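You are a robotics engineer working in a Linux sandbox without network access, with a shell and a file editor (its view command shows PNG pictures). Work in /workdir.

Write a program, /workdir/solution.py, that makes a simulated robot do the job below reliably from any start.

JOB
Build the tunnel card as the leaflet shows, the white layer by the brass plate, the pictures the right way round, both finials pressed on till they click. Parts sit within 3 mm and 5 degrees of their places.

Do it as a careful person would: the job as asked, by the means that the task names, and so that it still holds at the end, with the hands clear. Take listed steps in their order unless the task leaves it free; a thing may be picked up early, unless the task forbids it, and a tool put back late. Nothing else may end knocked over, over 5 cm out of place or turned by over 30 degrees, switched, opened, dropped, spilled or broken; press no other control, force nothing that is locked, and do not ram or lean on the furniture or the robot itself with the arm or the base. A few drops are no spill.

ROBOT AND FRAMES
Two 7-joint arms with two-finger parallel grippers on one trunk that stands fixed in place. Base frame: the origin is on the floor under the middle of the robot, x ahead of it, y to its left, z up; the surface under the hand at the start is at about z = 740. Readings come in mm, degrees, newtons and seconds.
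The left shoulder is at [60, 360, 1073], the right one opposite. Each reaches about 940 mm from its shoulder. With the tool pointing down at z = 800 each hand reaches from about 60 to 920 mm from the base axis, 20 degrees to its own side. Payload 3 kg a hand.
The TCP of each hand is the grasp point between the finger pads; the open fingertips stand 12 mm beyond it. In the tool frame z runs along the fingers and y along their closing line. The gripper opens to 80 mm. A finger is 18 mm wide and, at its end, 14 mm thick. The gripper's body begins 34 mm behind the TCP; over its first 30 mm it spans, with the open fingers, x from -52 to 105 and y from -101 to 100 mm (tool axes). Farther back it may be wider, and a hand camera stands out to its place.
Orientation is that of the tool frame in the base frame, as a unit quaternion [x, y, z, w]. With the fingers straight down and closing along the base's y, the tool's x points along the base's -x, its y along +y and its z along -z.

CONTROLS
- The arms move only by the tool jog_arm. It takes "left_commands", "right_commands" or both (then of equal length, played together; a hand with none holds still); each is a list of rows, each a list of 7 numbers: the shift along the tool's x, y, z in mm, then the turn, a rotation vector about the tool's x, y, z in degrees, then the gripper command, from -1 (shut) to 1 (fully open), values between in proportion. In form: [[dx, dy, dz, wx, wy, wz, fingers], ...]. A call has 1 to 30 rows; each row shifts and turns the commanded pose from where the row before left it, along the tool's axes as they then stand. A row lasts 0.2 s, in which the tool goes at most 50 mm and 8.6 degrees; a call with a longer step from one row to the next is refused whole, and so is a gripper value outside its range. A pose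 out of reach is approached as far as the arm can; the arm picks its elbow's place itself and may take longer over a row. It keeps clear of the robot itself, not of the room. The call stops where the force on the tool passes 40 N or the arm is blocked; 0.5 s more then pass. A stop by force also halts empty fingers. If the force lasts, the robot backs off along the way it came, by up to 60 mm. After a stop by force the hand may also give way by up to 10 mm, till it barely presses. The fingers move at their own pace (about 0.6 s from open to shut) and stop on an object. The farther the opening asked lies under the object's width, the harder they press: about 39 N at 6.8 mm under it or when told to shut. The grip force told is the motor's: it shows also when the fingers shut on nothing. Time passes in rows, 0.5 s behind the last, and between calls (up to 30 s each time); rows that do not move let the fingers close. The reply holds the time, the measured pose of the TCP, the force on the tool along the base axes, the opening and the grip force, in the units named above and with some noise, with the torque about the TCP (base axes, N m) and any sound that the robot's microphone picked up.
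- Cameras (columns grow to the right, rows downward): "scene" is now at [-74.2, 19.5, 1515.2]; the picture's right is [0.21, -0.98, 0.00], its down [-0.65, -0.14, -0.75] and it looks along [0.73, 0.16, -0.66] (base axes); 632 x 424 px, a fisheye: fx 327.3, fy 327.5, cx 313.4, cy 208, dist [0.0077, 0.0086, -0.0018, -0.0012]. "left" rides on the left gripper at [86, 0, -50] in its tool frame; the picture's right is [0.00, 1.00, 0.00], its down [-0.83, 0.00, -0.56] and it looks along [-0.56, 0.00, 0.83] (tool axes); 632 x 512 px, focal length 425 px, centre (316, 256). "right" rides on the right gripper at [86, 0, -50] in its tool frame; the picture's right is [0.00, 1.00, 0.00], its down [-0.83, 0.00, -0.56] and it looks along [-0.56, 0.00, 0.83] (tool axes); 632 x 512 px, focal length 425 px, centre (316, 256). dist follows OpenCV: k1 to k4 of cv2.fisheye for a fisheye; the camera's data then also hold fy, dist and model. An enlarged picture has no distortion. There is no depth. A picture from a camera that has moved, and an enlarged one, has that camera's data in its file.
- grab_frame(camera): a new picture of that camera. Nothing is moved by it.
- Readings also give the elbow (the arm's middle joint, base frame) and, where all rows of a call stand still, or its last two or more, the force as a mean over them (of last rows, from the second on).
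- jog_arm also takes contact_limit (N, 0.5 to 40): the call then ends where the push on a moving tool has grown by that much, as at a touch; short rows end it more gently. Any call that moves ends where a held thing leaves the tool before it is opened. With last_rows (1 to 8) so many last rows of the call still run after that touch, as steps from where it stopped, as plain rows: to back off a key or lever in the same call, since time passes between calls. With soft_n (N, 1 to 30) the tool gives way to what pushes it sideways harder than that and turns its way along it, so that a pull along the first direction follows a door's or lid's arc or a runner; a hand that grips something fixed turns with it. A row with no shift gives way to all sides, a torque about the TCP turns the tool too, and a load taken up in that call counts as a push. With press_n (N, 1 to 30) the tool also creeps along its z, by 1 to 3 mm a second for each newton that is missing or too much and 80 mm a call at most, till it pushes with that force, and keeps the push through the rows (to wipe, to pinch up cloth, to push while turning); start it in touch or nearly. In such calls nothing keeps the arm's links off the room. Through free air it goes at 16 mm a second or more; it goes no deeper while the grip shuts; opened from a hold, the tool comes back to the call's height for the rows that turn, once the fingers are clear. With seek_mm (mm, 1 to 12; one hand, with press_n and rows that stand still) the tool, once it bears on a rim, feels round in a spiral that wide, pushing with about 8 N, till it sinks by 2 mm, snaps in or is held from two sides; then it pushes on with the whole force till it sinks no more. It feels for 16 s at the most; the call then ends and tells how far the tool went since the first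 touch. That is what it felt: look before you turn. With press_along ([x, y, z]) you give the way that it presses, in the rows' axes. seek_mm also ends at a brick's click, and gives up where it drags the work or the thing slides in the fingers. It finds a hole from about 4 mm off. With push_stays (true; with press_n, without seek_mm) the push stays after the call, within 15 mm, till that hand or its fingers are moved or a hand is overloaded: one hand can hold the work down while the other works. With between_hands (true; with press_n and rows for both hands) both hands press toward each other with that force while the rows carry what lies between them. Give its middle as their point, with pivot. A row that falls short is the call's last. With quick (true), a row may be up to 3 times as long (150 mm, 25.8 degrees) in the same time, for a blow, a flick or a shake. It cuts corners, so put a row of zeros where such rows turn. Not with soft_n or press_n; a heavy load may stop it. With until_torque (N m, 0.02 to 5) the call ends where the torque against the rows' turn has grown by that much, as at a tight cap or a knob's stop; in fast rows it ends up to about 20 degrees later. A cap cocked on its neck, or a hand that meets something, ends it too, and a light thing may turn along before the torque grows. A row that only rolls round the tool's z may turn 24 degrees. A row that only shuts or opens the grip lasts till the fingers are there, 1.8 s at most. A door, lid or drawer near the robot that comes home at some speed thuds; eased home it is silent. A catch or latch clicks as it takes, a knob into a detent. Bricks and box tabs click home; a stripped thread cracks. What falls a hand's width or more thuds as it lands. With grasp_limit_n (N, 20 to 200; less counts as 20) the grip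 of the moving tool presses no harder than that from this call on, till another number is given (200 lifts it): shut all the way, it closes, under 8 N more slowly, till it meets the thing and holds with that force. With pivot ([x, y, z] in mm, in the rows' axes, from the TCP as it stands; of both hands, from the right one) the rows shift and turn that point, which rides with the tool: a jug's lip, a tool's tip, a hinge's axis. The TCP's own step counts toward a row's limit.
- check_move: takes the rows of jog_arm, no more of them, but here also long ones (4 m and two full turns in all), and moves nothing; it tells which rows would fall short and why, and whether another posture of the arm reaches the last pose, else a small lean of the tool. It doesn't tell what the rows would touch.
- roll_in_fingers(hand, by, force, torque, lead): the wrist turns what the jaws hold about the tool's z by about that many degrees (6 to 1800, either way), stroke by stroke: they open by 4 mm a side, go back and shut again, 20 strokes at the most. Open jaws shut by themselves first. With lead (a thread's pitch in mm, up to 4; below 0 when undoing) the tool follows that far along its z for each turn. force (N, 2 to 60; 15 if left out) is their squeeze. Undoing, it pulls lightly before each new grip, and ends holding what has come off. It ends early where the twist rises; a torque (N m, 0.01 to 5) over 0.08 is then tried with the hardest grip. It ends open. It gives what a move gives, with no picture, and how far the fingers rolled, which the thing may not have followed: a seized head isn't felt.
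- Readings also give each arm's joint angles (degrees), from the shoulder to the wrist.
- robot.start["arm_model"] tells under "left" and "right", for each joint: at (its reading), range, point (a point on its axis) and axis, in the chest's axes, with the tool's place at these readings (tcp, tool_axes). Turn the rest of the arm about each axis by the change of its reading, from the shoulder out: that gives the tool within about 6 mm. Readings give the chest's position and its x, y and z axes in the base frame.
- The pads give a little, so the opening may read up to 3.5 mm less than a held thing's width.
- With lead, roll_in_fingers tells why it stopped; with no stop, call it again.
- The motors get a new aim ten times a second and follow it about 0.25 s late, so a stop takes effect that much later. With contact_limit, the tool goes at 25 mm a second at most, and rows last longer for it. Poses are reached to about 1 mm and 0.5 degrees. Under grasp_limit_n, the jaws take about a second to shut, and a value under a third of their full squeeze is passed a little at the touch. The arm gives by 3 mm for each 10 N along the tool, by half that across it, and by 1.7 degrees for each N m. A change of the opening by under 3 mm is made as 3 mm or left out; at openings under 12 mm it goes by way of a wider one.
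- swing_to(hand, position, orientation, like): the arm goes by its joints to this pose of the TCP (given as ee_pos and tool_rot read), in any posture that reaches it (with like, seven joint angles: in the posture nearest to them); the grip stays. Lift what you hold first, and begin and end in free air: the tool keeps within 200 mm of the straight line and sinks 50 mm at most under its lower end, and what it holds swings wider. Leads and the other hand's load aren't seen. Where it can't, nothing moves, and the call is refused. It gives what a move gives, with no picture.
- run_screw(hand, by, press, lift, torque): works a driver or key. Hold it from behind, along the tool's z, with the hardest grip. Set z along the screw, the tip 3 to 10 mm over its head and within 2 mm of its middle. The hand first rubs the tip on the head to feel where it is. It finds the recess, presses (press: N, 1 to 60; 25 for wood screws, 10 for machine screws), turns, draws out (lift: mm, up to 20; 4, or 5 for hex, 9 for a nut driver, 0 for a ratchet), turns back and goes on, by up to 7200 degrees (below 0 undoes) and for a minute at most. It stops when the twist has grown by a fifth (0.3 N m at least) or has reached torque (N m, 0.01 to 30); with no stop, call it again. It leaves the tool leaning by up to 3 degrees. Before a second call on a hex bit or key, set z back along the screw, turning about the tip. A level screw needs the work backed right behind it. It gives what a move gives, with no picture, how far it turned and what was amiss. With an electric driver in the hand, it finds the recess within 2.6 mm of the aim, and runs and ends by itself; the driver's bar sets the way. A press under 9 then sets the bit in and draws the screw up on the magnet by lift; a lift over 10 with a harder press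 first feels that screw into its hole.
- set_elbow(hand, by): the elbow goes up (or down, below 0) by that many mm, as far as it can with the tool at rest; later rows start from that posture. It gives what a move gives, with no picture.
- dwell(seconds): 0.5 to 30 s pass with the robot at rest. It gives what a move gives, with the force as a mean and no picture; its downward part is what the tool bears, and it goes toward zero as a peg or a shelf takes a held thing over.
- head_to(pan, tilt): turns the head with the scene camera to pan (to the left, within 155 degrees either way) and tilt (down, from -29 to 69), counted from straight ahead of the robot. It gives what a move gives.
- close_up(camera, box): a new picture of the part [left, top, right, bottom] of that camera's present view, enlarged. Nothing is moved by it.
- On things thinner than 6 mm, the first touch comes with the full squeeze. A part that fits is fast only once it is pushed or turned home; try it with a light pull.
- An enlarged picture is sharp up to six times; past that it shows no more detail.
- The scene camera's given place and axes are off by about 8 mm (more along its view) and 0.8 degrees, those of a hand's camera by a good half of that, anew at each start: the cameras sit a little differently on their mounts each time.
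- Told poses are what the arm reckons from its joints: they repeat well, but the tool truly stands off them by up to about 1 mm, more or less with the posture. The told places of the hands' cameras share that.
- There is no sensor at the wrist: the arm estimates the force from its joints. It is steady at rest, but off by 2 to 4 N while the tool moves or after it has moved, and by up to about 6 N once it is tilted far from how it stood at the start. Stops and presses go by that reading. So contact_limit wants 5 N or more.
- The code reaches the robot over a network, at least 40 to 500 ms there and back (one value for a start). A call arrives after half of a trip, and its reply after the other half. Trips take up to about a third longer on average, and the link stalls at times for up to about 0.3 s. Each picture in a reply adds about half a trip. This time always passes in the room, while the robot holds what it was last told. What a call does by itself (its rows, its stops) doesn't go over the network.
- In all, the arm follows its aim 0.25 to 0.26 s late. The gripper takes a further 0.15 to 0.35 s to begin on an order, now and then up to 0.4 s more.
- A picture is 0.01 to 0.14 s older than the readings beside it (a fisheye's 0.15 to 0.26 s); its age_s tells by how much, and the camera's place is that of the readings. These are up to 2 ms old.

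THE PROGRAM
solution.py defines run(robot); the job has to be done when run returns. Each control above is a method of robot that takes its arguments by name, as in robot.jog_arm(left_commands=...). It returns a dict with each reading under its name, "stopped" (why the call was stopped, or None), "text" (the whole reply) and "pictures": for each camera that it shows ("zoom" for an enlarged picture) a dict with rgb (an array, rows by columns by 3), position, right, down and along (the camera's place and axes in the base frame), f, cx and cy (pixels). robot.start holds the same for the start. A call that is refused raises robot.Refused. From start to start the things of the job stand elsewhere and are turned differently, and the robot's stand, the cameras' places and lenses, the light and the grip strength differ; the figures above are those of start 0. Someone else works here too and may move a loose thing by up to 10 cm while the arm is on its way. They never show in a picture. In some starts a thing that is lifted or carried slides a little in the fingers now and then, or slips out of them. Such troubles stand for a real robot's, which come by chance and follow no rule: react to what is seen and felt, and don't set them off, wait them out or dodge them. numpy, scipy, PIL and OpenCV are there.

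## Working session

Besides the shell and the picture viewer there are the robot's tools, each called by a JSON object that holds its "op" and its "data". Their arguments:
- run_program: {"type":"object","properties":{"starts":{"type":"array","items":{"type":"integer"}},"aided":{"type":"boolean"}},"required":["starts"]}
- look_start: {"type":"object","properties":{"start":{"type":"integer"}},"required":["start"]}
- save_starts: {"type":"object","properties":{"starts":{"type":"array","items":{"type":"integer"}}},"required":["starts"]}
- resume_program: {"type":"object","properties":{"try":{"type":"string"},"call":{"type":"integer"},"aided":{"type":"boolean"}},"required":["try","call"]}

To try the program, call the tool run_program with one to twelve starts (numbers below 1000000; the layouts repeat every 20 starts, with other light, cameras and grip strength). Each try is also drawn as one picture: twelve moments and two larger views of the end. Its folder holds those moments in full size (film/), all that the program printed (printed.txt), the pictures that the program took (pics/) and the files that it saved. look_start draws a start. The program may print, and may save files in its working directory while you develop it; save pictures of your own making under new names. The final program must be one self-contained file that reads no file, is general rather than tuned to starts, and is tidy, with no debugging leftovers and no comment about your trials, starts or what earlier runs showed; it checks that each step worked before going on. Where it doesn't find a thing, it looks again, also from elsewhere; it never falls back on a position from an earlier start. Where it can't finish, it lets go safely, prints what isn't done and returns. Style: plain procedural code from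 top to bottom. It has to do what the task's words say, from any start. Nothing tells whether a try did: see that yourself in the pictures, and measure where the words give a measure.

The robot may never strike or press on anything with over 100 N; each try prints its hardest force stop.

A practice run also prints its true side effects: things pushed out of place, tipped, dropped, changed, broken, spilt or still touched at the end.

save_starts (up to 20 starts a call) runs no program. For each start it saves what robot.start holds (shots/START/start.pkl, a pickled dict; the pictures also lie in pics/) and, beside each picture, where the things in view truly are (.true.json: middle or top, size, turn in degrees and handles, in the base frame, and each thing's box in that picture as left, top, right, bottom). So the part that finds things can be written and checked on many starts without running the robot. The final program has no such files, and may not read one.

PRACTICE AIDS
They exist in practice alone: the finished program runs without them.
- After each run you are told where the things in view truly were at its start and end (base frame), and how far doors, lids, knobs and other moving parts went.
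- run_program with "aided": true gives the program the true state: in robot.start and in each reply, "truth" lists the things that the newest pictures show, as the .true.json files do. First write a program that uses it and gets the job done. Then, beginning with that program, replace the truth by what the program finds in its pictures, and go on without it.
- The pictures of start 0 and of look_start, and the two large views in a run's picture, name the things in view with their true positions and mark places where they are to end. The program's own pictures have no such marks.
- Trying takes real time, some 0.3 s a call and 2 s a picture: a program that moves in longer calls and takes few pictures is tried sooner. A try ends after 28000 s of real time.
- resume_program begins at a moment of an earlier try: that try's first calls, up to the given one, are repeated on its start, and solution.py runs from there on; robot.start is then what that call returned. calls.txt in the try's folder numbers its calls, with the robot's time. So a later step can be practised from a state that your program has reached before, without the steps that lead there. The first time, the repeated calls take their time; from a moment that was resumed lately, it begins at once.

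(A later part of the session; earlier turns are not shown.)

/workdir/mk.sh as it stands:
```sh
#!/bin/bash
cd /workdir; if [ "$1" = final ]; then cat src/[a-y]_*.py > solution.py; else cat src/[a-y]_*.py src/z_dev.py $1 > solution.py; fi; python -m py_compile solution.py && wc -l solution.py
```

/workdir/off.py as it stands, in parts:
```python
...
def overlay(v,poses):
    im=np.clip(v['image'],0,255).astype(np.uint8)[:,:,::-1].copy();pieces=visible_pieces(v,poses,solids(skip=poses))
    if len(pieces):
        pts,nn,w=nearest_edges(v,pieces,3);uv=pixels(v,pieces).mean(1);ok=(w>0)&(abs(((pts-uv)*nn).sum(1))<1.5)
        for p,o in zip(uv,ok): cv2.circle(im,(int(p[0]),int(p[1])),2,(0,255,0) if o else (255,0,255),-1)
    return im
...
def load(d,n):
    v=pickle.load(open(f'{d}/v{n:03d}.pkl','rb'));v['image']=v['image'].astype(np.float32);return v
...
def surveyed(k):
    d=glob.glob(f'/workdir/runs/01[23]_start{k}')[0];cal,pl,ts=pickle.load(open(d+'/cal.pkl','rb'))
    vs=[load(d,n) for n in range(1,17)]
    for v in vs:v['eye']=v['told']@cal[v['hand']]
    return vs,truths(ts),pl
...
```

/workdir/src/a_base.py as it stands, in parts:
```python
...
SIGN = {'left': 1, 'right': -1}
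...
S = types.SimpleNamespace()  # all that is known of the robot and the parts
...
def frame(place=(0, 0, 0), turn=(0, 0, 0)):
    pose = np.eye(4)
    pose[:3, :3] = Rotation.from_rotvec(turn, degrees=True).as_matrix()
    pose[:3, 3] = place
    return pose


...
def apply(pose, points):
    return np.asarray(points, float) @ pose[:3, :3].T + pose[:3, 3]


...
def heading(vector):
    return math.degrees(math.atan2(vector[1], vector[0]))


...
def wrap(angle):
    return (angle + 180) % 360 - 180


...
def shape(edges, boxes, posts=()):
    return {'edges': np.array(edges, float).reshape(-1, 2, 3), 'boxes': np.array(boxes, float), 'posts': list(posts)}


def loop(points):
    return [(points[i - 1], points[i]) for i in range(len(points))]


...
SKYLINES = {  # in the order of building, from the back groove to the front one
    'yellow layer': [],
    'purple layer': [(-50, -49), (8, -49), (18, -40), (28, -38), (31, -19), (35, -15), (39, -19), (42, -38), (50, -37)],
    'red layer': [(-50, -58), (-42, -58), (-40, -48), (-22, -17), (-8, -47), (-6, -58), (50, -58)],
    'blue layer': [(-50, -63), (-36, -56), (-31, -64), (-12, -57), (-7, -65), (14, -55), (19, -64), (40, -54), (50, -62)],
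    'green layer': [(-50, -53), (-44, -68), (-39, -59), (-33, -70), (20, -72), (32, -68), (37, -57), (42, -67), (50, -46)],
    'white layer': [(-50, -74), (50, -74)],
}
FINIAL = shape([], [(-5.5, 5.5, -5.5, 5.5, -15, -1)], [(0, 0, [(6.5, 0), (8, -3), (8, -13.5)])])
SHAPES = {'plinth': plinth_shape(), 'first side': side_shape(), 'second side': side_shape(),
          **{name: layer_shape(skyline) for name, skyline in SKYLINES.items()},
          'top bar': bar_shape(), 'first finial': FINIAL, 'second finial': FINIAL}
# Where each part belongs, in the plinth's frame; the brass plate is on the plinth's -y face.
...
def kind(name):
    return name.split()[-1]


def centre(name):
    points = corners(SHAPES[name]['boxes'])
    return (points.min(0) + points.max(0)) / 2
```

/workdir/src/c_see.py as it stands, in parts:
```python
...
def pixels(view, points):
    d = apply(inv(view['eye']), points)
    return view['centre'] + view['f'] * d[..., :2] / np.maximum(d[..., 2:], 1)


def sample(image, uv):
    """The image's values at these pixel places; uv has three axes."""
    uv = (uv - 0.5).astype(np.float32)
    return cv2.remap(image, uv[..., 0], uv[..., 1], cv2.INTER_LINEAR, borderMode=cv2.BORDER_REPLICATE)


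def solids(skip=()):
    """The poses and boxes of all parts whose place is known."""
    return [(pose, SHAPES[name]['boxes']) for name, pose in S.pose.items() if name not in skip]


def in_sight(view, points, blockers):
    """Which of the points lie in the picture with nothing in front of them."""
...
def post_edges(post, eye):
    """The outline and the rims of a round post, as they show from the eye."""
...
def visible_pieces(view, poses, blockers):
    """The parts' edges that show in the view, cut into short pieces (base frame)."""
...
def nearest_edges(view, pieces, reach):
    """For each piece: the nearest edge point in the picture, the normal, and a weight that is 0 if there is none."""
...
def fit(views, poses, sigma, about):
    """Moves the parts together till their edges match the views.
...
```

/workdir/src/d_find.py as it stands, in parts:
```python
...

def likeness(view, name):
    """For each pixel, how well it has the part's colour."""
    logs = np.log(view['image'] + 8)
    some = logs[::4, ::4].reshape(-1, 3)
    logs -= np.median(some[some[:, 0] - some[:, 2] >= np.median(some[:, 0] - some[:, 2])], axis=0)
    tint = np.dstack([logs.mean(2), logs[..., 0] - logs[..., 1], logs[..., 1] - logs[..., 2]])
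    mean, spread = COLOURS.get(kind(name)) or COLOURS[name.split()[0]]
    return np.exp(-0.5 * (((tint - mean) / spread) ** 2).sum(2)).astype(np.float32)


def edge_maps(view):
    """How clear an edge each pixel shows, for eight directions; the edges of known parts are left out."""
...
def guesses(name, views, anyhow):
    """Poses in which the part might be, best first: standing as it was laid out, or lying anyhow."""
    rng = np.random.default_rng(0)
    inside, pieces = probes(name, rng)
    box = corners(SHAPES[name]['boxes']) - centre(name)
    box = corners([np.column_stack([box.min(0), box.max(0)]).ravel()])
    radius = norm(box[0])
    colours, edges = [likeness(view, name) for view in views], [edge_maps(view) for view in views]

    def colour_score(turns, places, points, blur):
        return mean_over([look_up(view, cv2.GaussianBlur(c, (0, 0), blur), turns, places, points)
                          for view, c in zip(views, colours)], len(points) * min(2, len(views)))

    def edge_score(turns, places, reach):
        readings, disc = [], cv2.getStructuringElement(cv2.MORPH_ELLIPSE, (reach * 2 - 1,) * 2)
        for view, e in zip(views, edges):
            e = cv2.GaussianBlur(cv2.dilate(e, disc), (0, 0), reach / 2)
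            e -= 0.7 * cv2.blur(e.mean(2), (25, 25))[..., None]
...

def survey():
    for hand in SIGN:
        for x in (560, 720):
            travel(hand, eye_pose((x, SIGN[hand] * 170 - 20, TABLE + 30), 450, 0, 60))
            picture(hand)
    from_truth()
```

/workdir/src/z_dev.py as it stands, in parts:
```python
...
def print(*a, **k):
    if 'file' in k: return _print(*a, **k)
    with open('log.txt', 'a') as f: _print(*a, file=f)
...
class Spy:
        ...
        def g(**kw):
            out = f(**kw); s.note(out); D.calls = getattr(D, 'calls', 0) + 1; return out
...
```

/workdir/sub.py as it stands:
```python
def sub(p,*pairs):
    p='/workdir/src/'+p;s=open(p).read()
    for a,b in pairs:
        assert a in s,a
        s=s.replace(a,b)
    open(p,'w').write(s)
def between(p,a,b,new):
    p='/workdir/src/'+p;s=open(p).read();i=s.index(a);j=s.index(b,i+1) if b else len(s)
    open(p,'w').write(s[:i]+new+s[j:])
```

View /workdir/v/m.png

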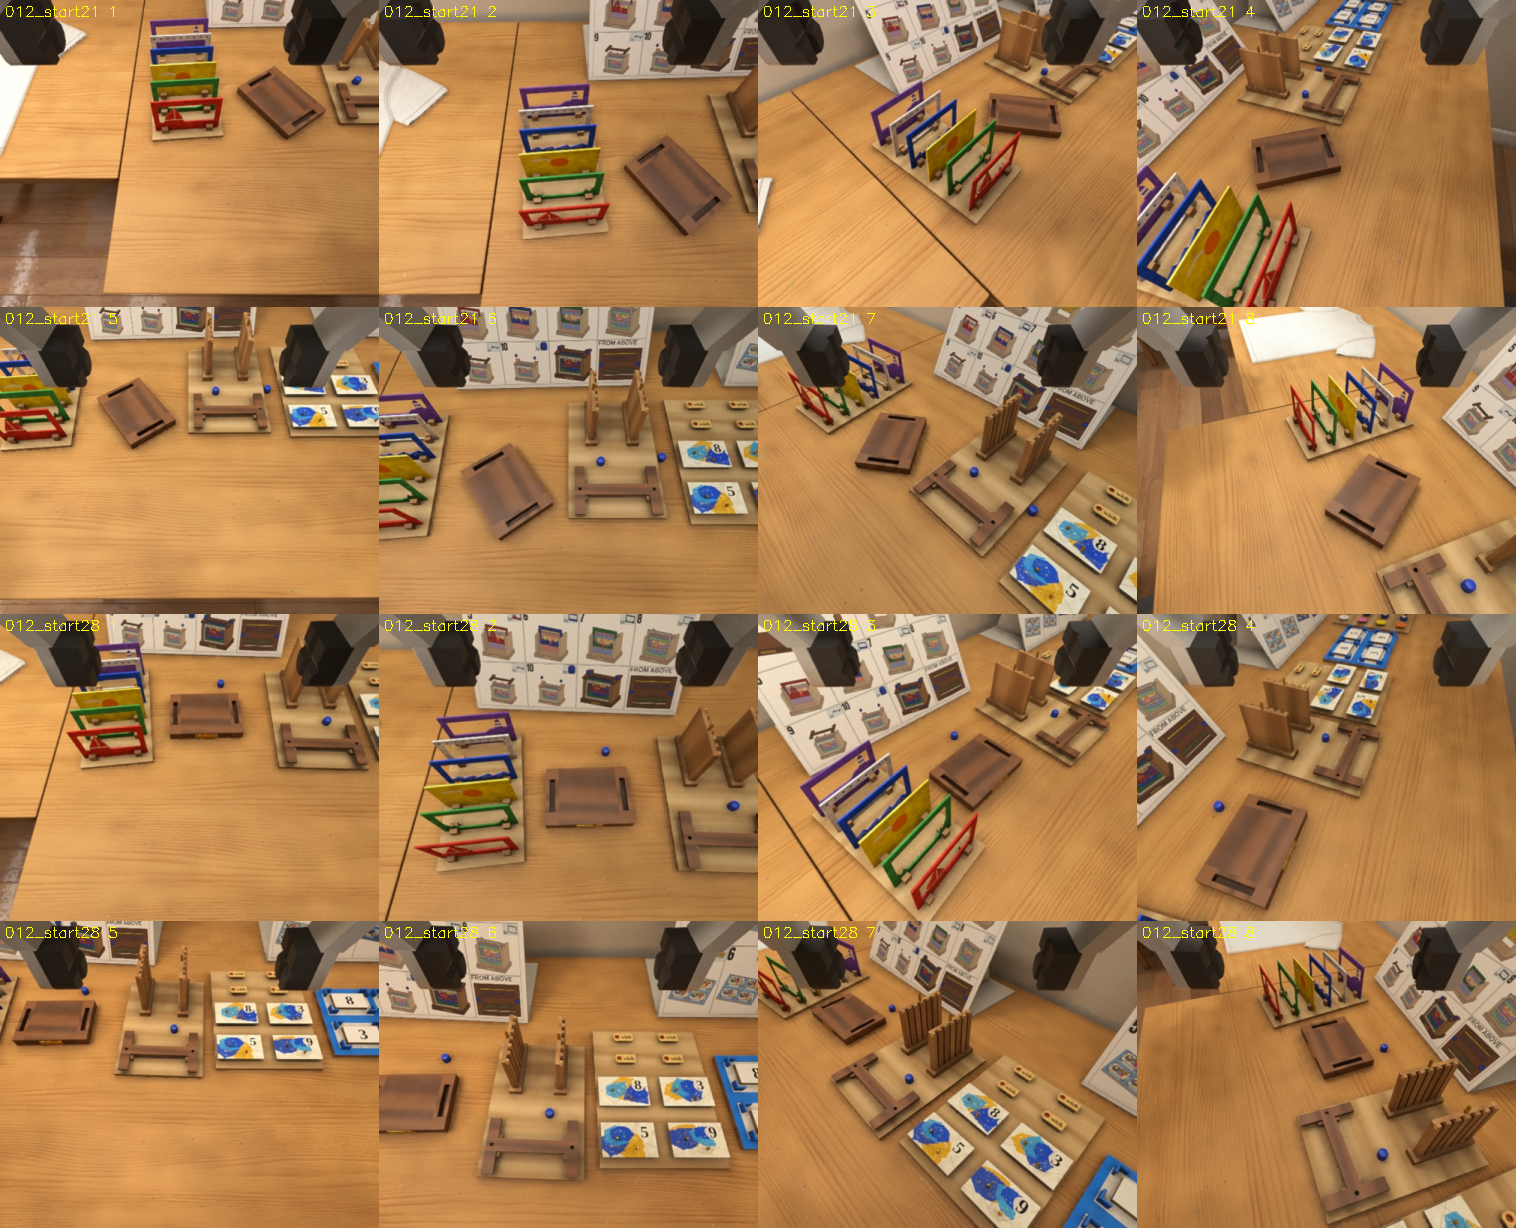

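```bash
cd /workdir && python - <<'E'
from sub import *
sub('d_find.py',('''    logs = np.log(view['image'] + 8)
    some = logs[::4, ::4].reshape(-1, 3)
    logs -= np.median(some[some[:, 0] - some[:, 2] >= np.median(some[:, 0] - some[:, 2])], axis=0)
''','''    logs = np.log(view['image'] + 8) - S.table_colour[view['hand']]
'''),('def likeness(','''def table_colour(views):
    logs = np.log(np.vstack([view['image'][::4, ::4].reshape(-1, 3) for view in views]) + 8)
    warmth = logs[:, 0] - logs[:, 2]
    return np.median(logs[warmth >= np.median(warmth)], axis=0)


def likeness('''),
('''    colours, edges = [likeness(view, name) for view in views], [edge_maps(view) for view in views]
''','''    colours, edges = [likeness(view, name) for view in views], [edge_maps(view) for view in views]
    colours = [c * (1 - cv2.blur(c, (int(radius) + 20,) * 2) * HALO) for c in colours]
'''),
('def survey():','''def colour_share(name, pose, views):
    """How well the pictures show the part's colour where it ought to be."""
    points, found = apply(pose, skin(name)), []
    for view in views:
        seen = in_sight(view, points, [(pose, SHAPES[name]['boxes']), *solids(skip=[name])])
        if seen.any():
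            found.append(sample(likeness(view, name), pixels(view, points[seen])[None])[0])
    return float(np.concatenate(found).mean()) if found else 0.0


def skin(name):
    rng = np.random.default_rng(0)
    boxes = SHAPES[name]['boxes']
    size = boxes[:, 1::2] - boxes[:, 0::2]
    which = rng.choice(len(boxes), 300, p=size.prod(1) / size.prod(1).sum())
    along = rng.uniform(0.15, 0.85, (300, 3))
    along[np.arange(300), rng.integers(3, size=300)] = rng.integers(2, size=300)
    return boxes[which, 0::2] + size[which] * along


HALO = 0.8


def candidates(name, views, anyhow):
    """Poses of the part that the views bear out, best first."""
    middle, rated = frame(centre(name)), []
    sigma = (3, 3, 3, 3, 3, 3) if anyhow else (4, 4, 1, 1.5 * (kind(name) == 'layer'), 0, 4)
    flips = [(0, 0, 0)] + [(0, 0, 180)] * (kind(name) in ('side', 'layer'))
    for (guess, sc), flip in itertools.product(guesses(name, views, anyhow)[:6], flips):
        pose = guess @ middle @ frame(turn=flip) @ inv(middle)
        motion, share = fit(views, {name: pose}, sigma, pose @ middle)
        rated.append((sc, share, colour_share(name, motion @ pose, views), motion @ pose))
    return rated


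def survey():'''))
E
./mk.sh final; cat > t12.py <<'E'
from off import *
import sys
names=sys.argv[1].split(',');ks=[int(k) for k in sys.argv[2].split(',')]
for k in ks:
    vs,P,pl=surveyed(k);vs=vs[:8];S.table_colour={h:table_colour([v for v in vs if v['hand']==h]) for h in SIGN}
    for n in names:
        order=['plinth','red layer','green layer','yellow layer','blue layer','purple layer','white layer','top bar','first side','second side','first finial','second finial']
        S.pose={m:P[m] for m in order[:order.index(n)]}
        t=time.time();g=candidates(n,vs,False);out=[]
        for sc,sh,co,T in sorted(g,key=lambda g:-g[1]-g[2]*.5)[:5]:
            e=min((norm(T[:3,3]-Q[:3,3]),abs(wrap(heading(T[:2,0])-heading(Q[:2,0])))) for m,Q in P.items() if SHAPES[m] is SHAPES[n] or kind(m)==kind(n)=='side')
            out.append('%.2f/%.2f/%.2f:%d,%d'%(sc,sh,co,*e))
        print(k,n.ljust(13),'%.0fs'%(time.time()-t),*out,flush=True)
E
export OMP_NUM_THREADS=1 OPENBLAS_NUM_THREADS=1
python t12.py 'white layer,first side,first finial' 20,21,22,26 > v/1.txt & python t12.py 'white layer,first side,first finial' 32,33,35,38 > v/2.txt; wait; cat v/1.txt v/2.txt
```

```text
894 solution.py
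20 white layer   9s 0.66/0.87/0.43:1,0 0.66/0.87/0.42:1,179 0.66/0.73/0.65:712,178 0.66/0.70/0.65:712,1 0.60/0.67/0.70:260,2
20 first side    11s 0.79/0.93/0.54:1,0 0.74/0.81/0.58:1,0 0.79/0.68/0.60:2,179 0.74/0.67/0.60:1,179 0.71/0.68/0.33:489,98
20 first finial  7s 1.13/1.00/0.57:3,165 1.17/1.00/0.57:3,31 0.81/0.85/0.58:283,144
21 white layer   9s 0.59/0.86/0.50:2,0 0.59/0.85/0.48:2,179 0.55/0.72/0.59:710,162 0.55/0.71/0.58:710,17 0.59/0.67/0.58:722,26
21 first side    11s 0.76/0.87/0.56:2,0 0.78/0.81/0.54:2,0 0.76/0.68/0.62:0,176 0.78/0.68/0.55:3,179 0.59/0.72/0.44:27,0
21 first finial  7s 1.20/1.00/0.64:2,39 0.96/1.00/0.62:2,101 0.79/1.00/0.57:2,80 0.80/0.00/0.59:196,117
22 white layer   10s 0.77/0.89/0.46:3,179 0.77/0.89/0.45:3,0 0.58/0.67/0.71:735,71 0.56/0.70/0.56:386,71 0.58/0.59/0.70:734,108
22 first side    10s 0.79/0.91/0.53:0,0 0.70/0.89/0.54:1,0 0.70/0.70/0.51:0,179 0.79/0.67/0.53:1,179 0.58/0.66/0.15:247,98
22 first finial  7s 1.20/1.00/0.65:1,125 0.99/1.00/0.62:1,106 0.87/0.93/0.54:7,89
26 white layer   9s 0.80/0.87/0.43:2,0 0.80/0.87/0.42:2,179 0.65/0.59/0.73:714,127 0.57/0.70/0.51:344,83 0.59/0.66/0.59:709,161
26 first side    10s 0.68/0.87/0.59:2,0 0.75/0.85/0.59:1,0 0.75/0.67/0.54:4,179 0.52/0.66/0.52:29,1 0.68/0.62/0.51:5,179
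26 first finial  7s 0.69/1.00/0.62:3,152 1.04/1.00/0.61:4,79 1.10/1.00/0.61:4,52 0.70/0.71/0.34:117,11 0.69/0.00/0.66:199,142
32 white layer   10s 0.70/0.93/0.50:2,0 0.70/0.93/0.49:2,179 0.61/0.70/0.64:736,30 0.61/0.70/0.62:736,149 0.56/0.72/0.53:241,0
32 first side    11s 0.80/0.88/0.55:0,0 0.73/0.87/0.52:0,0 0.57/0.70/0.56:21,1 0.80/0.67/0.57:0,179 0.73/0.67/0.55:0,179
32 first finial  7s 0.93/0.00/0.69:2,53 0.80/0.00/0.61:194,97 0.76/0.00/0.60:190,128 0.77/0.00/0.58:196,159 0.78/0.00/0.50:185,123
33 white layer   9s 0.69/0.86/0.58:2,0 0.69/0.86/0.58:2,179 0.64/0.60/0.73:832,172 0.67/0.60/0.70:806,163 0.64/0.57/0.74:832,7
33 first side    12s 0.71/0.92/0.59:1,0 0.79/0.90/0.55:1,0 0.71/0.72/0.59:1,179 0.79/0.65/0.58:1,179 0.53/0.69/0.43:27,0
33 first finial  7s 1.24/1.00/0.63:2,9 0.92/0.00/0.49:7,159 0.76/0.00/0.45:7,161 0.76/0.00/0.43:9,107
35 white layer   9s 0.62/0.59/0.65:725,155 0.62/0.57/0.67:726,23 0.54/0.60/0.56:179,1 0.55/0.56/0.63:726,118 0.54/0.59/0.55:179,178
35 first side    11s 0.75/0.91/0.51:1,0 0.74/0.89/0.56:1,0 0.75/0.65/0.57:1,179 0.74/0.65/0.57:1,179 0.55/0.66/0.49:28,0
35 first finial  7s 1.14/1.00/0.58:2,123 0.93/1.00/0.55:2,47 0.81/0.00/0.65:285,19 1.07/0.00/0.60:7,121
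38 white layer   9s 0.56/0.71/0.62:810,21 0.60/0.65/0.68:791,1 0.60/0.58/0.69:790,178 0.62/0.65/0.46:353,176 0.62/0.64/0.48:353,3
38 first side    12s 0.81/0.84/0.54:2,0 0.70/0.79/0.57:0,0 0.70/0.62/0.59:3,179 0.50/0.65/0.53:20,5 0.81/0.59/0.60:3,179
38 first finial  6s 0.96/0.92/0.59:5,125 1.14/0.92/0.56:2,2
```

```bash
cd /workdir && grep -n -B12 -A14 "thud" runs/011_start8/printed.txt | cut -c1-220 | head -50; grep -n "left the tool" -B4 runs/011_start8/jog.txt | cut -c1-200; grep -n "finial" runs/011_start12/printed.txt | cut -c1-200 | tail -12
```

```text
31-  hover [ 0.11 -0.   -0.36 -0.37  0.   -0.02]
32-  short 0.3 None [-0.1, 0.9, 3.0]
33-    v18 c47 plinth share 1.00/40 d [-0.38  0.07 -0.08 -0.    0.01 -0.03] vs truth [1.4 0.2 0.2] 0.0s
34-    v18 c47 first side share 0.95/87 d [-0.02 -0.12  0.29  0.01  0.06  0.09] vs truth [-0.2  0.8  1.2] 0.1s
35-  placed first side [-0.02 -0.12  0.29  0.01  0.06  0.09]
36-plan second side 0.0 right [   0.    0.   -6. -127.  127.    0.] 0
37-    v19 c49 second side share 0.97/102 d [ 4.74  5.47  0.46  0.02 -0.04  0.42] vs truth [1.7 0.6 0.5] 0.1s
38-    v20 c51 second side share 0.96/206 d [-0.33 -0.35  0.03  0.02 -0.01 -0.07] vs truth [1.4 0.9 0.5] 0.1s
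39-plan second side 0.0 right [   0.    0.   -6. -127.  127.    0.] 0
40-    v21 c54 second side share 0.92/92 d [ 0.28 -0.36  0.07  0.02 -0.09  0.12] vs truth [1.  0.7 0.6] 0.1s
41-  width 10.5
42-    v22 c59 second side share 0.87/69 d [ 0.82  0.17  0.2  -0.16  0.36 -0.05] vs truth [1.4 1.  1. ] 0.1s
43:    [heard] heard: thud
44-    [stopped] stopped in row 10 (right hand): the held thing left the tool; the commanded pose is now the measured one t 111.3
45-SETBACK the right arm stopped: stopped in row 10 (right hand): the held thing left the tool; the commanded pose is now the measured one t 111.3 call 60
46-  still held? 0.0
47-       tunnel card plinth [673.0, 123.0, 750.0] -89.0 0
48-       yellow sky layer [662.0, 303.0, 791.0] -84.0 0
49-       purple cliff layer [787.0, 317.0, 791.0] -84.0 0
50-       red boat layer [579.0, 295.0, 791.0] -84.0 0
51-       blue wave layer [704.0, 308.0, 791.0] -84.0 0
52-       green dune layer [622.0, 299.0, 791.0] -84.0 2
53-       white window layer [743.0, 312.0, 791.0] -84.0 3
54-       grooved side [673.0, 184.0, 805.0] -89.0 0
55-       grooved side [728.0, -104.0, 806.0] -56.0 0
56-       top bar [596.0, -98.0, 760.0] -92.0 0
57-       blue finial [769.0, 84.0, 747.0] 94.0 0
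34-right 55 2 [ 1.62 -2.31  0.38 -0.16  0.1  -0.05] [15. 43.  4. 85. -3. 52. 21.] 91 [-0.8  0.7 -0.2] 29.6 None
35-right 56 6 [ 1.17 -2.01  0.35 -0.19 -0.18 -0.14] [15. 45.  3. 86. -3. 49. 21.] 91 [-1.1  0.3  0.5] 29.6 None
36-right 57 4 [ 1.07 -2.    0.25  0.27 -0.3  -0.14] [16. 45.  3. 85. -4. 49. 22.] 91 [-0.3  0.4  0.1] 10.5 None
37-right 58 5 [ 1.57 -2.06  0.75  0.27 -0.3  -0.14] [15. 43.  3. 86. -4. 52. 21.] 92 [ 0.1  0.2 -1.6] 10.5 None
38:right 60 32 [ 0.  0.  0.  0. -0.  0.] [ 13.  36.  12.  82.  -8.  63. -19.] 81 [-0.1  0.7 -0.8] 0.0 stopped in row 10 (right hand): the held thing left the tool; the commanded pose is now the measur
343:       blue finial [712.0, -274.0, 756.0] 79.0 0
344:       blue finial [718.0, -348.0, 747.0] -98.0 180
345:plan second finial 0.0 right [  0.   0.   0. -23. 178.   0.] 0
346:    v115 c359 second finial share 0.53/36 d [-3.73  0.14  3.07  0.    0.   -0.  ] vs truth [ 1.3 -0.5  3.1] 0.1s
347:    v116 c361 second finial share 0.53/36 d [-0.7  -1.19  0.32  0.    0.   -0.  ] vs truth [0.2 0.3 3.4] 0.0s
348:plan second finial 0.0 right [  0.   0.   0. -23. 178.   0.] 0
349:    v117 c364 second finial share 0.45/62 d [-0.22  0.42  1.6   0.    0.   -0.  ] vs truth [0.7 0.5 5. ] 0.1s
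351:    v118 c369 second finial share 0.43/47 d [-0.46  1.47  3.01 -0.14  4.14 -0.04] vs truth [ 1.  -1.   3.2] 0.1s
352:SETBACK the second finial does not sit in the fingers as it should t 641.9 call 369
364:       blue finial [712.0, -274.0, 756.0] 79.0 0
365:       blue finial [719.0, -347.0, 771.0] -98.0 180
366:       blue finial [470.0, -160.0, 753.0] -15.0 180
```

```bash
cd /workdir && python - <<'E'
from off import *
ims=[]
for d,n in [('runs/011_start12',115),('runs/011_start12',116),('runs/011_start12',118),('runs/011_start6',int(sorted(glob.glob('runs/011_start6/v*.pkl'))[-6][-7:-4])),('runs/011_start6',int(sorted(glob.glob('runs/011_start6/v*.pkl'))[-3][-7:-4])),('runs/011_start6',int(sorted(glob.glob('runs/011_start6/v*.pkl'))[-1][-7:-4]))]:
    v=load(d,n);ims.append(cv2.resize(v['image'].astype(np.uint8)[::-1,::-1,::-1],None,fx=.75,fy=.75,interpolation=cv2.INTER_AREA));print(n,v['f'])
cv2.imwrite('v/m.png',np.vstack([np.hstack(ims[:3]),np.hstack(ims[3:])]))
E
```

```text
115 2558.6
116 2530.8
118 1860.2
73 2558.6
76 1990.0
78 519.4
```

View /workdir/v/m.png

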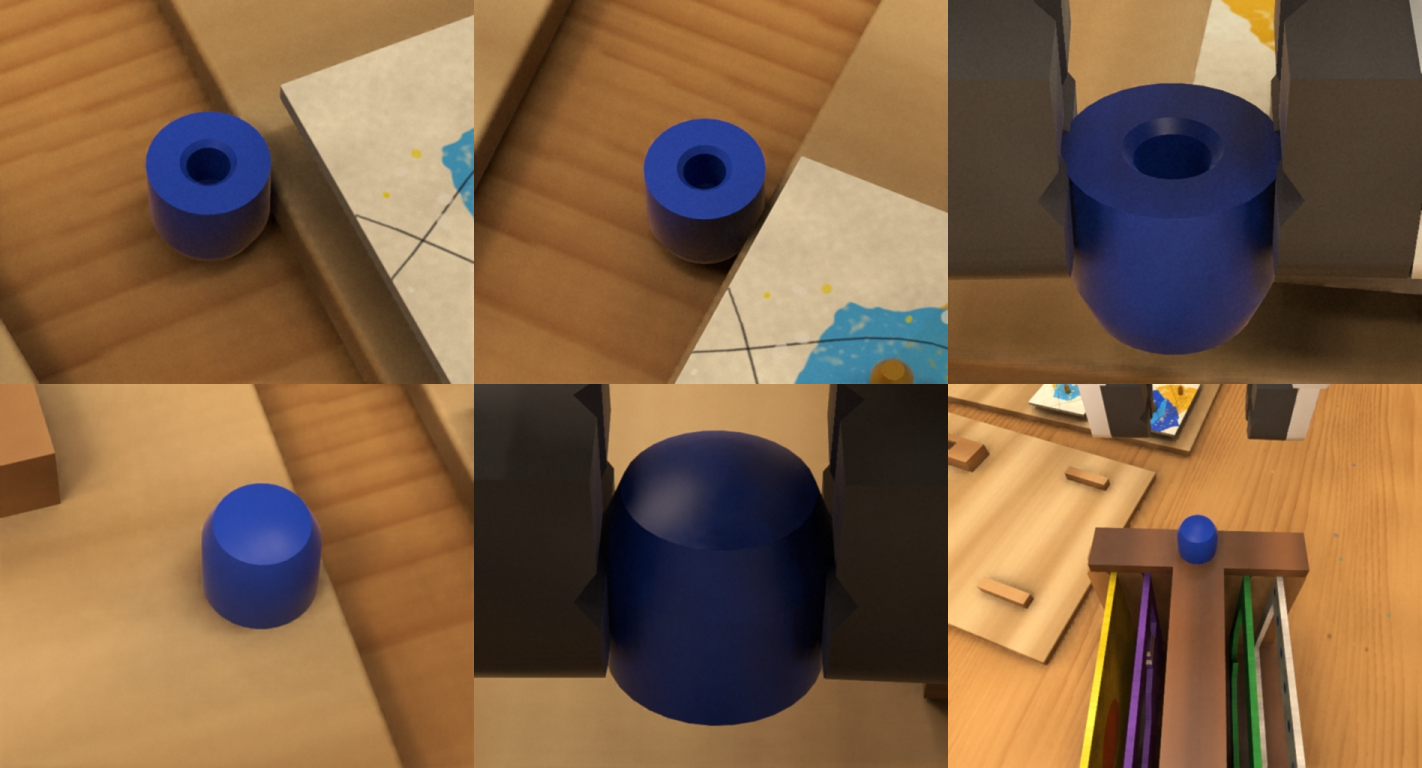

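```bash
cd /workdir && cat > t13.py <<'E'
from off import *
from scipy.optimize import minimize
sets=[([load('runs/011_start12',n) for n in(115,116)],True),([load('runs/011_start6',n) for n in(73,74)],False),([load('runs/011_start6',n) for n in(67,68)],False)]
def mk(p):
    r0,z0,z1,R,rh=p
    return shape(loop([(rh*math.cos(a),rh*math.sin(a),-15) for a in np.arange(10)*math.pi/5]),[(-5.5,5.5,-5.5,5.5,-15,-1)],[(0,0,[(r0,z0),(R,z1),(R,-15)])])
starts=[]
for vs,flip in sets:
    n=min(['first finial','second finial'],key=lambda n:norm(pixels(vs[1],vs[1]['poses'][n][:3,3])-(316,256)))
    T=frame(vs[1]['poses'][n][:3,3]);
    if flip:T=frame((*T[:2,3],740),(180,0,0))
    starts.append(T)
S.pose={}
for p in [(6.5,-1.5,-4.5,8,3.6),(6.5,-1,-4.5,8,2.8),(6.5,-1.5,-5.5,8,3.7),(6.5,-1,-4,8,3.5),(6.4,-1.25,-4.5,8,3.5),(6.6,-1.25,-4.5,8,3.6),(6.5,-2,-5,8,3.6)]:
    SHAPES['first finial']=mk(p);o=[]
    for (vs,flip),T in zip(sets,starts):
        m,sh=fit(vs,{'first finial':T},(2,2,2,0,0,0),T);Q=m@T
        g=[]
        for v in vs:
            pc=visible_pieces(v,{'first finial':Q},[]);pt,nn,w=nearest_edges(v,pc,5);g+=list(abs(((pt-pixels(v,pc).mean(1))*nn).sum(1))[w>0])
        F=Q@frame((0,0,-15),(180,0,0));m2,sh2=fit(vs,{'first finial':F},(2,2,2,0,0,0),F)
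        o.append('%.2f (%.2f) z%.1f gap %.2f'%(sh,sh2,Q[2,3],np.mean(g)))
    print(p,o)
E
python t13.py
```

```text
(6.5, -1.5, -4.5, 8, 3.6) ['0.46 (0.50) z740.3 gap 1.84', '0.61 (0.29) z764.4 gap 1.12', '0.84 (0.27) z763.6 gap 0.70']
(6.5, -1, -4.5, 8, 2.8) ['0.50 (0.47) z740.2 gap 1.57', '0.69 (0.32) z764.0 gap 1.18', '0.77 (0.33) z763.5 gap 0.84']
(6.5, -1.5, -5.5, 8, 3.7) ['0.40 (0.50) z740.4 gap 1.68', '0.60 (0.28) z764.4 gap 1.28', '0.84 (0.27) z763.7 gap 0.70']
(6.5, -1, -4, 8, 3.5) ['0.45 (0.49) z740.5 gap 1.79', '0.67 (0.34) z764.0 gap 1.13', '0.83 (0.35) z763.5 gap 0.84']
(6.4, -1.25, -4.5, 8, 3.5) ['0.44 (0.53) z740.2 gap 1.77', '0.63 (0.30) z764.1 gap 1.31', '0.76 (0.29) z763.6 gap 0.96']
(6.6, -1.25, -4.5, 8, 3.6) ['0.45 (0.59) z740.3 gap 1.92', '0.76 (0.31) z764.1 gap 1.04', '0.96 (0.30) z763.6 gap 0.47']
(6.5, -2, -5, 8, 3.6) ['0.46 (0.53) z740.1 gap 1.65', '0.58 (0.28) z764.5 gap 1.30', '0.76 (0.32) z763.7 gap 1.15']
```

```bash
cd /workdir && cat >> t13.py <<'E'
print()
p=np.array([6.6,-1.25,-4.5,8,3.6]);ims=[]
items=[]
SHAPES['first finial']=mk(p)
for (vs,flip),T in zip(sets,starts):
    Q=fit(vs,{'first finial':T},(2,2,2,0,0,0),T)[0]@T
    for v in vs: items.append([v,fit([v],{'first finial':Q},(.5,.5,.5,0,0,0),Q)[0]@Q])
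def raw(v,Q,p):
    sh=mk(p);e=np.vstack([sh['edges'],post_edges(sh['posts'][0],apply(inv(Q),v['eye'][:3,3]))]);return apply(Q,e)
for it in range(4):
    obs=[]
    for v,Q in items:
        e=raw(v,Q,p);vis=in_sight(v,e.mean(1),[(Q,mk(p)['boxes'])]);obs.append((vis,*nearest_edges(v,e,6 if it<2 else 3)))
    def res(x):
        o=[]
        for (v,Q),(vis,pt,nn,w),d in zip(items,obs,x[5:].reshape(-1,3)):
            e=raw(v,frame(d)@Q,x[:5]);o+=[((pixels(v,e).mean(1)-pt)*nn).sum(1)*np.sqrt(w)*vis,d/.5]
        return np.concatenate(o)
    x=least_squares(res,np.r_[p,np.zeros(3*len(items))],loss='soft_l1').x;p=x[:5];print(p)
    for i,d in zip(items,x[5:].reshape(-1,3)):i[1]=frame(d)@i[1]
SHAPES['first finial']=mk(p)
for v,Q in items:
    c=pixels(v,apply(Q,(0,0,-7))).astype(int);c=np.clip(c,140,(490,370));ims.append(overlay(v,{'first finial':Q})[c[1]-140:c[1]+140,c[0]-140:c[0]+140][::-1,::-1]);print(Q[:3,3],fit([v],{'first finial':Q},(.5,.5,.5,0,0,0),Q)[1])
cv2.imwrite('v/m.png',np.vstack([np.hstack(ims[:3]),np.hstack(ims[3:])]))
E
python t13.py | tail -11
```

```text
[ 6.6  -1.46 -4.13  8.06  3.7 ]
[ 6.6  -1.47 -4.16  8.06  3.72]
[ 6.6  -1.47 -4.21  8.06  3.74]
[ 6.6  -1.47 -4.19  8.06  3.75]
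[ 717.63 -347.75  741.43] 0.9591836734693877
[ 717.45 -348.07  740.64] 0.8979591836734694
[ 656.08 -320.64  763.83] 0.9285714285714286
[ 656.35 -320.37  763.87] 1.0
[ 663.98 -162.66  763.67] 0.9285714285714286
[ 664.2  -162.41  763.34] 1.0
```

View /workdir/v/m.png

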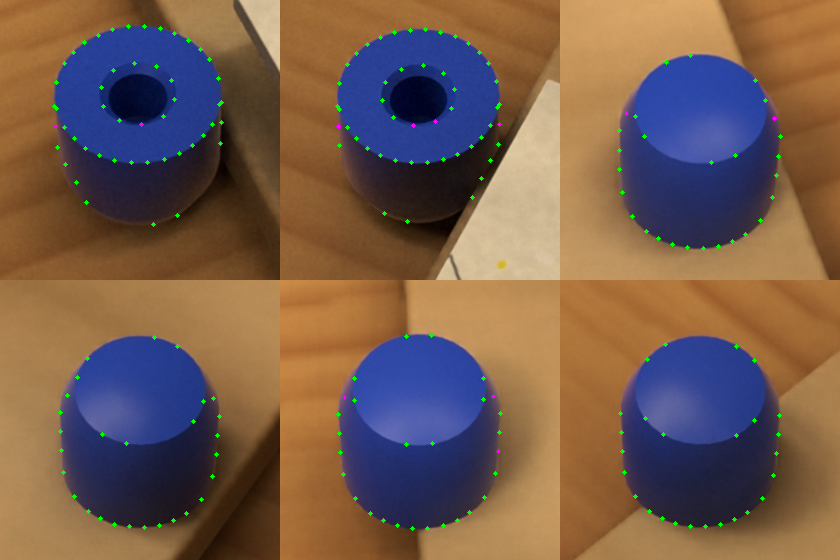

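```bash
cd /workdir && cat > t14.py <<'E'
from off import *
out=[]
for name in ('yellow layer','white layer'):
  for sgn in(-1,1):
    best=[]
    for d in glob.glob('runs/011_start6')+glob.glob('runs/011_start13')+glob.glob('runs/009*')+glob.glob('runs/011_start8'):
        for f in sorted(glob.glob(d+'/v*.pkl'))[20:]:
            v=load(d,int(f[-7:-4]));S.pose=v['poses']
            if name not in S.pose: continue
            T=S.pose[name];e=apply(inv(T),v['eye'][:3,3])-(0,0,-42)
            if e[1]*sgn<=0: continue
            g=np.stack(np.meshgrid(np.linspace(-58,58,12),[sgn*1.6],np.linspace(-80,-2,8)),-1).reshape(-1,3)
            vis=in_sight(v,apply(T,g),solids(skip=[name])).mean()
            best.append((vis**2*abs(e[1])/norm(e)**2*v['f'],f))
    f=max(best)[1];v=load(f[:-9],int(f[-7:-4]));T=v['poses'][name]
    X,Z=np.meshgrid(np.arange(-66,66,.25),np.arange(6,-90,-.25));P=np.stack([X,X*0+sgn*1.5,Z],-1)
    out.append(sample(v['image'],pixels(v,apply(T,P))).astype(np.uint8)[:,:,::-1]);print(name,sgn,f)
cv2.imwrite('v/m.png',np.vstack([np.hstack(out[:2]),np.hstack(out[2:])]))
E
python t14.py
```

```text
yellow layer -1 runs/011_start13/v025.pkl
yellow layer 1 runs/009_start0/v027.pkl
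white layer -1 runs/009_start0/v056.pkl
white layer 1 runs/011_start6/v034.pkl
```

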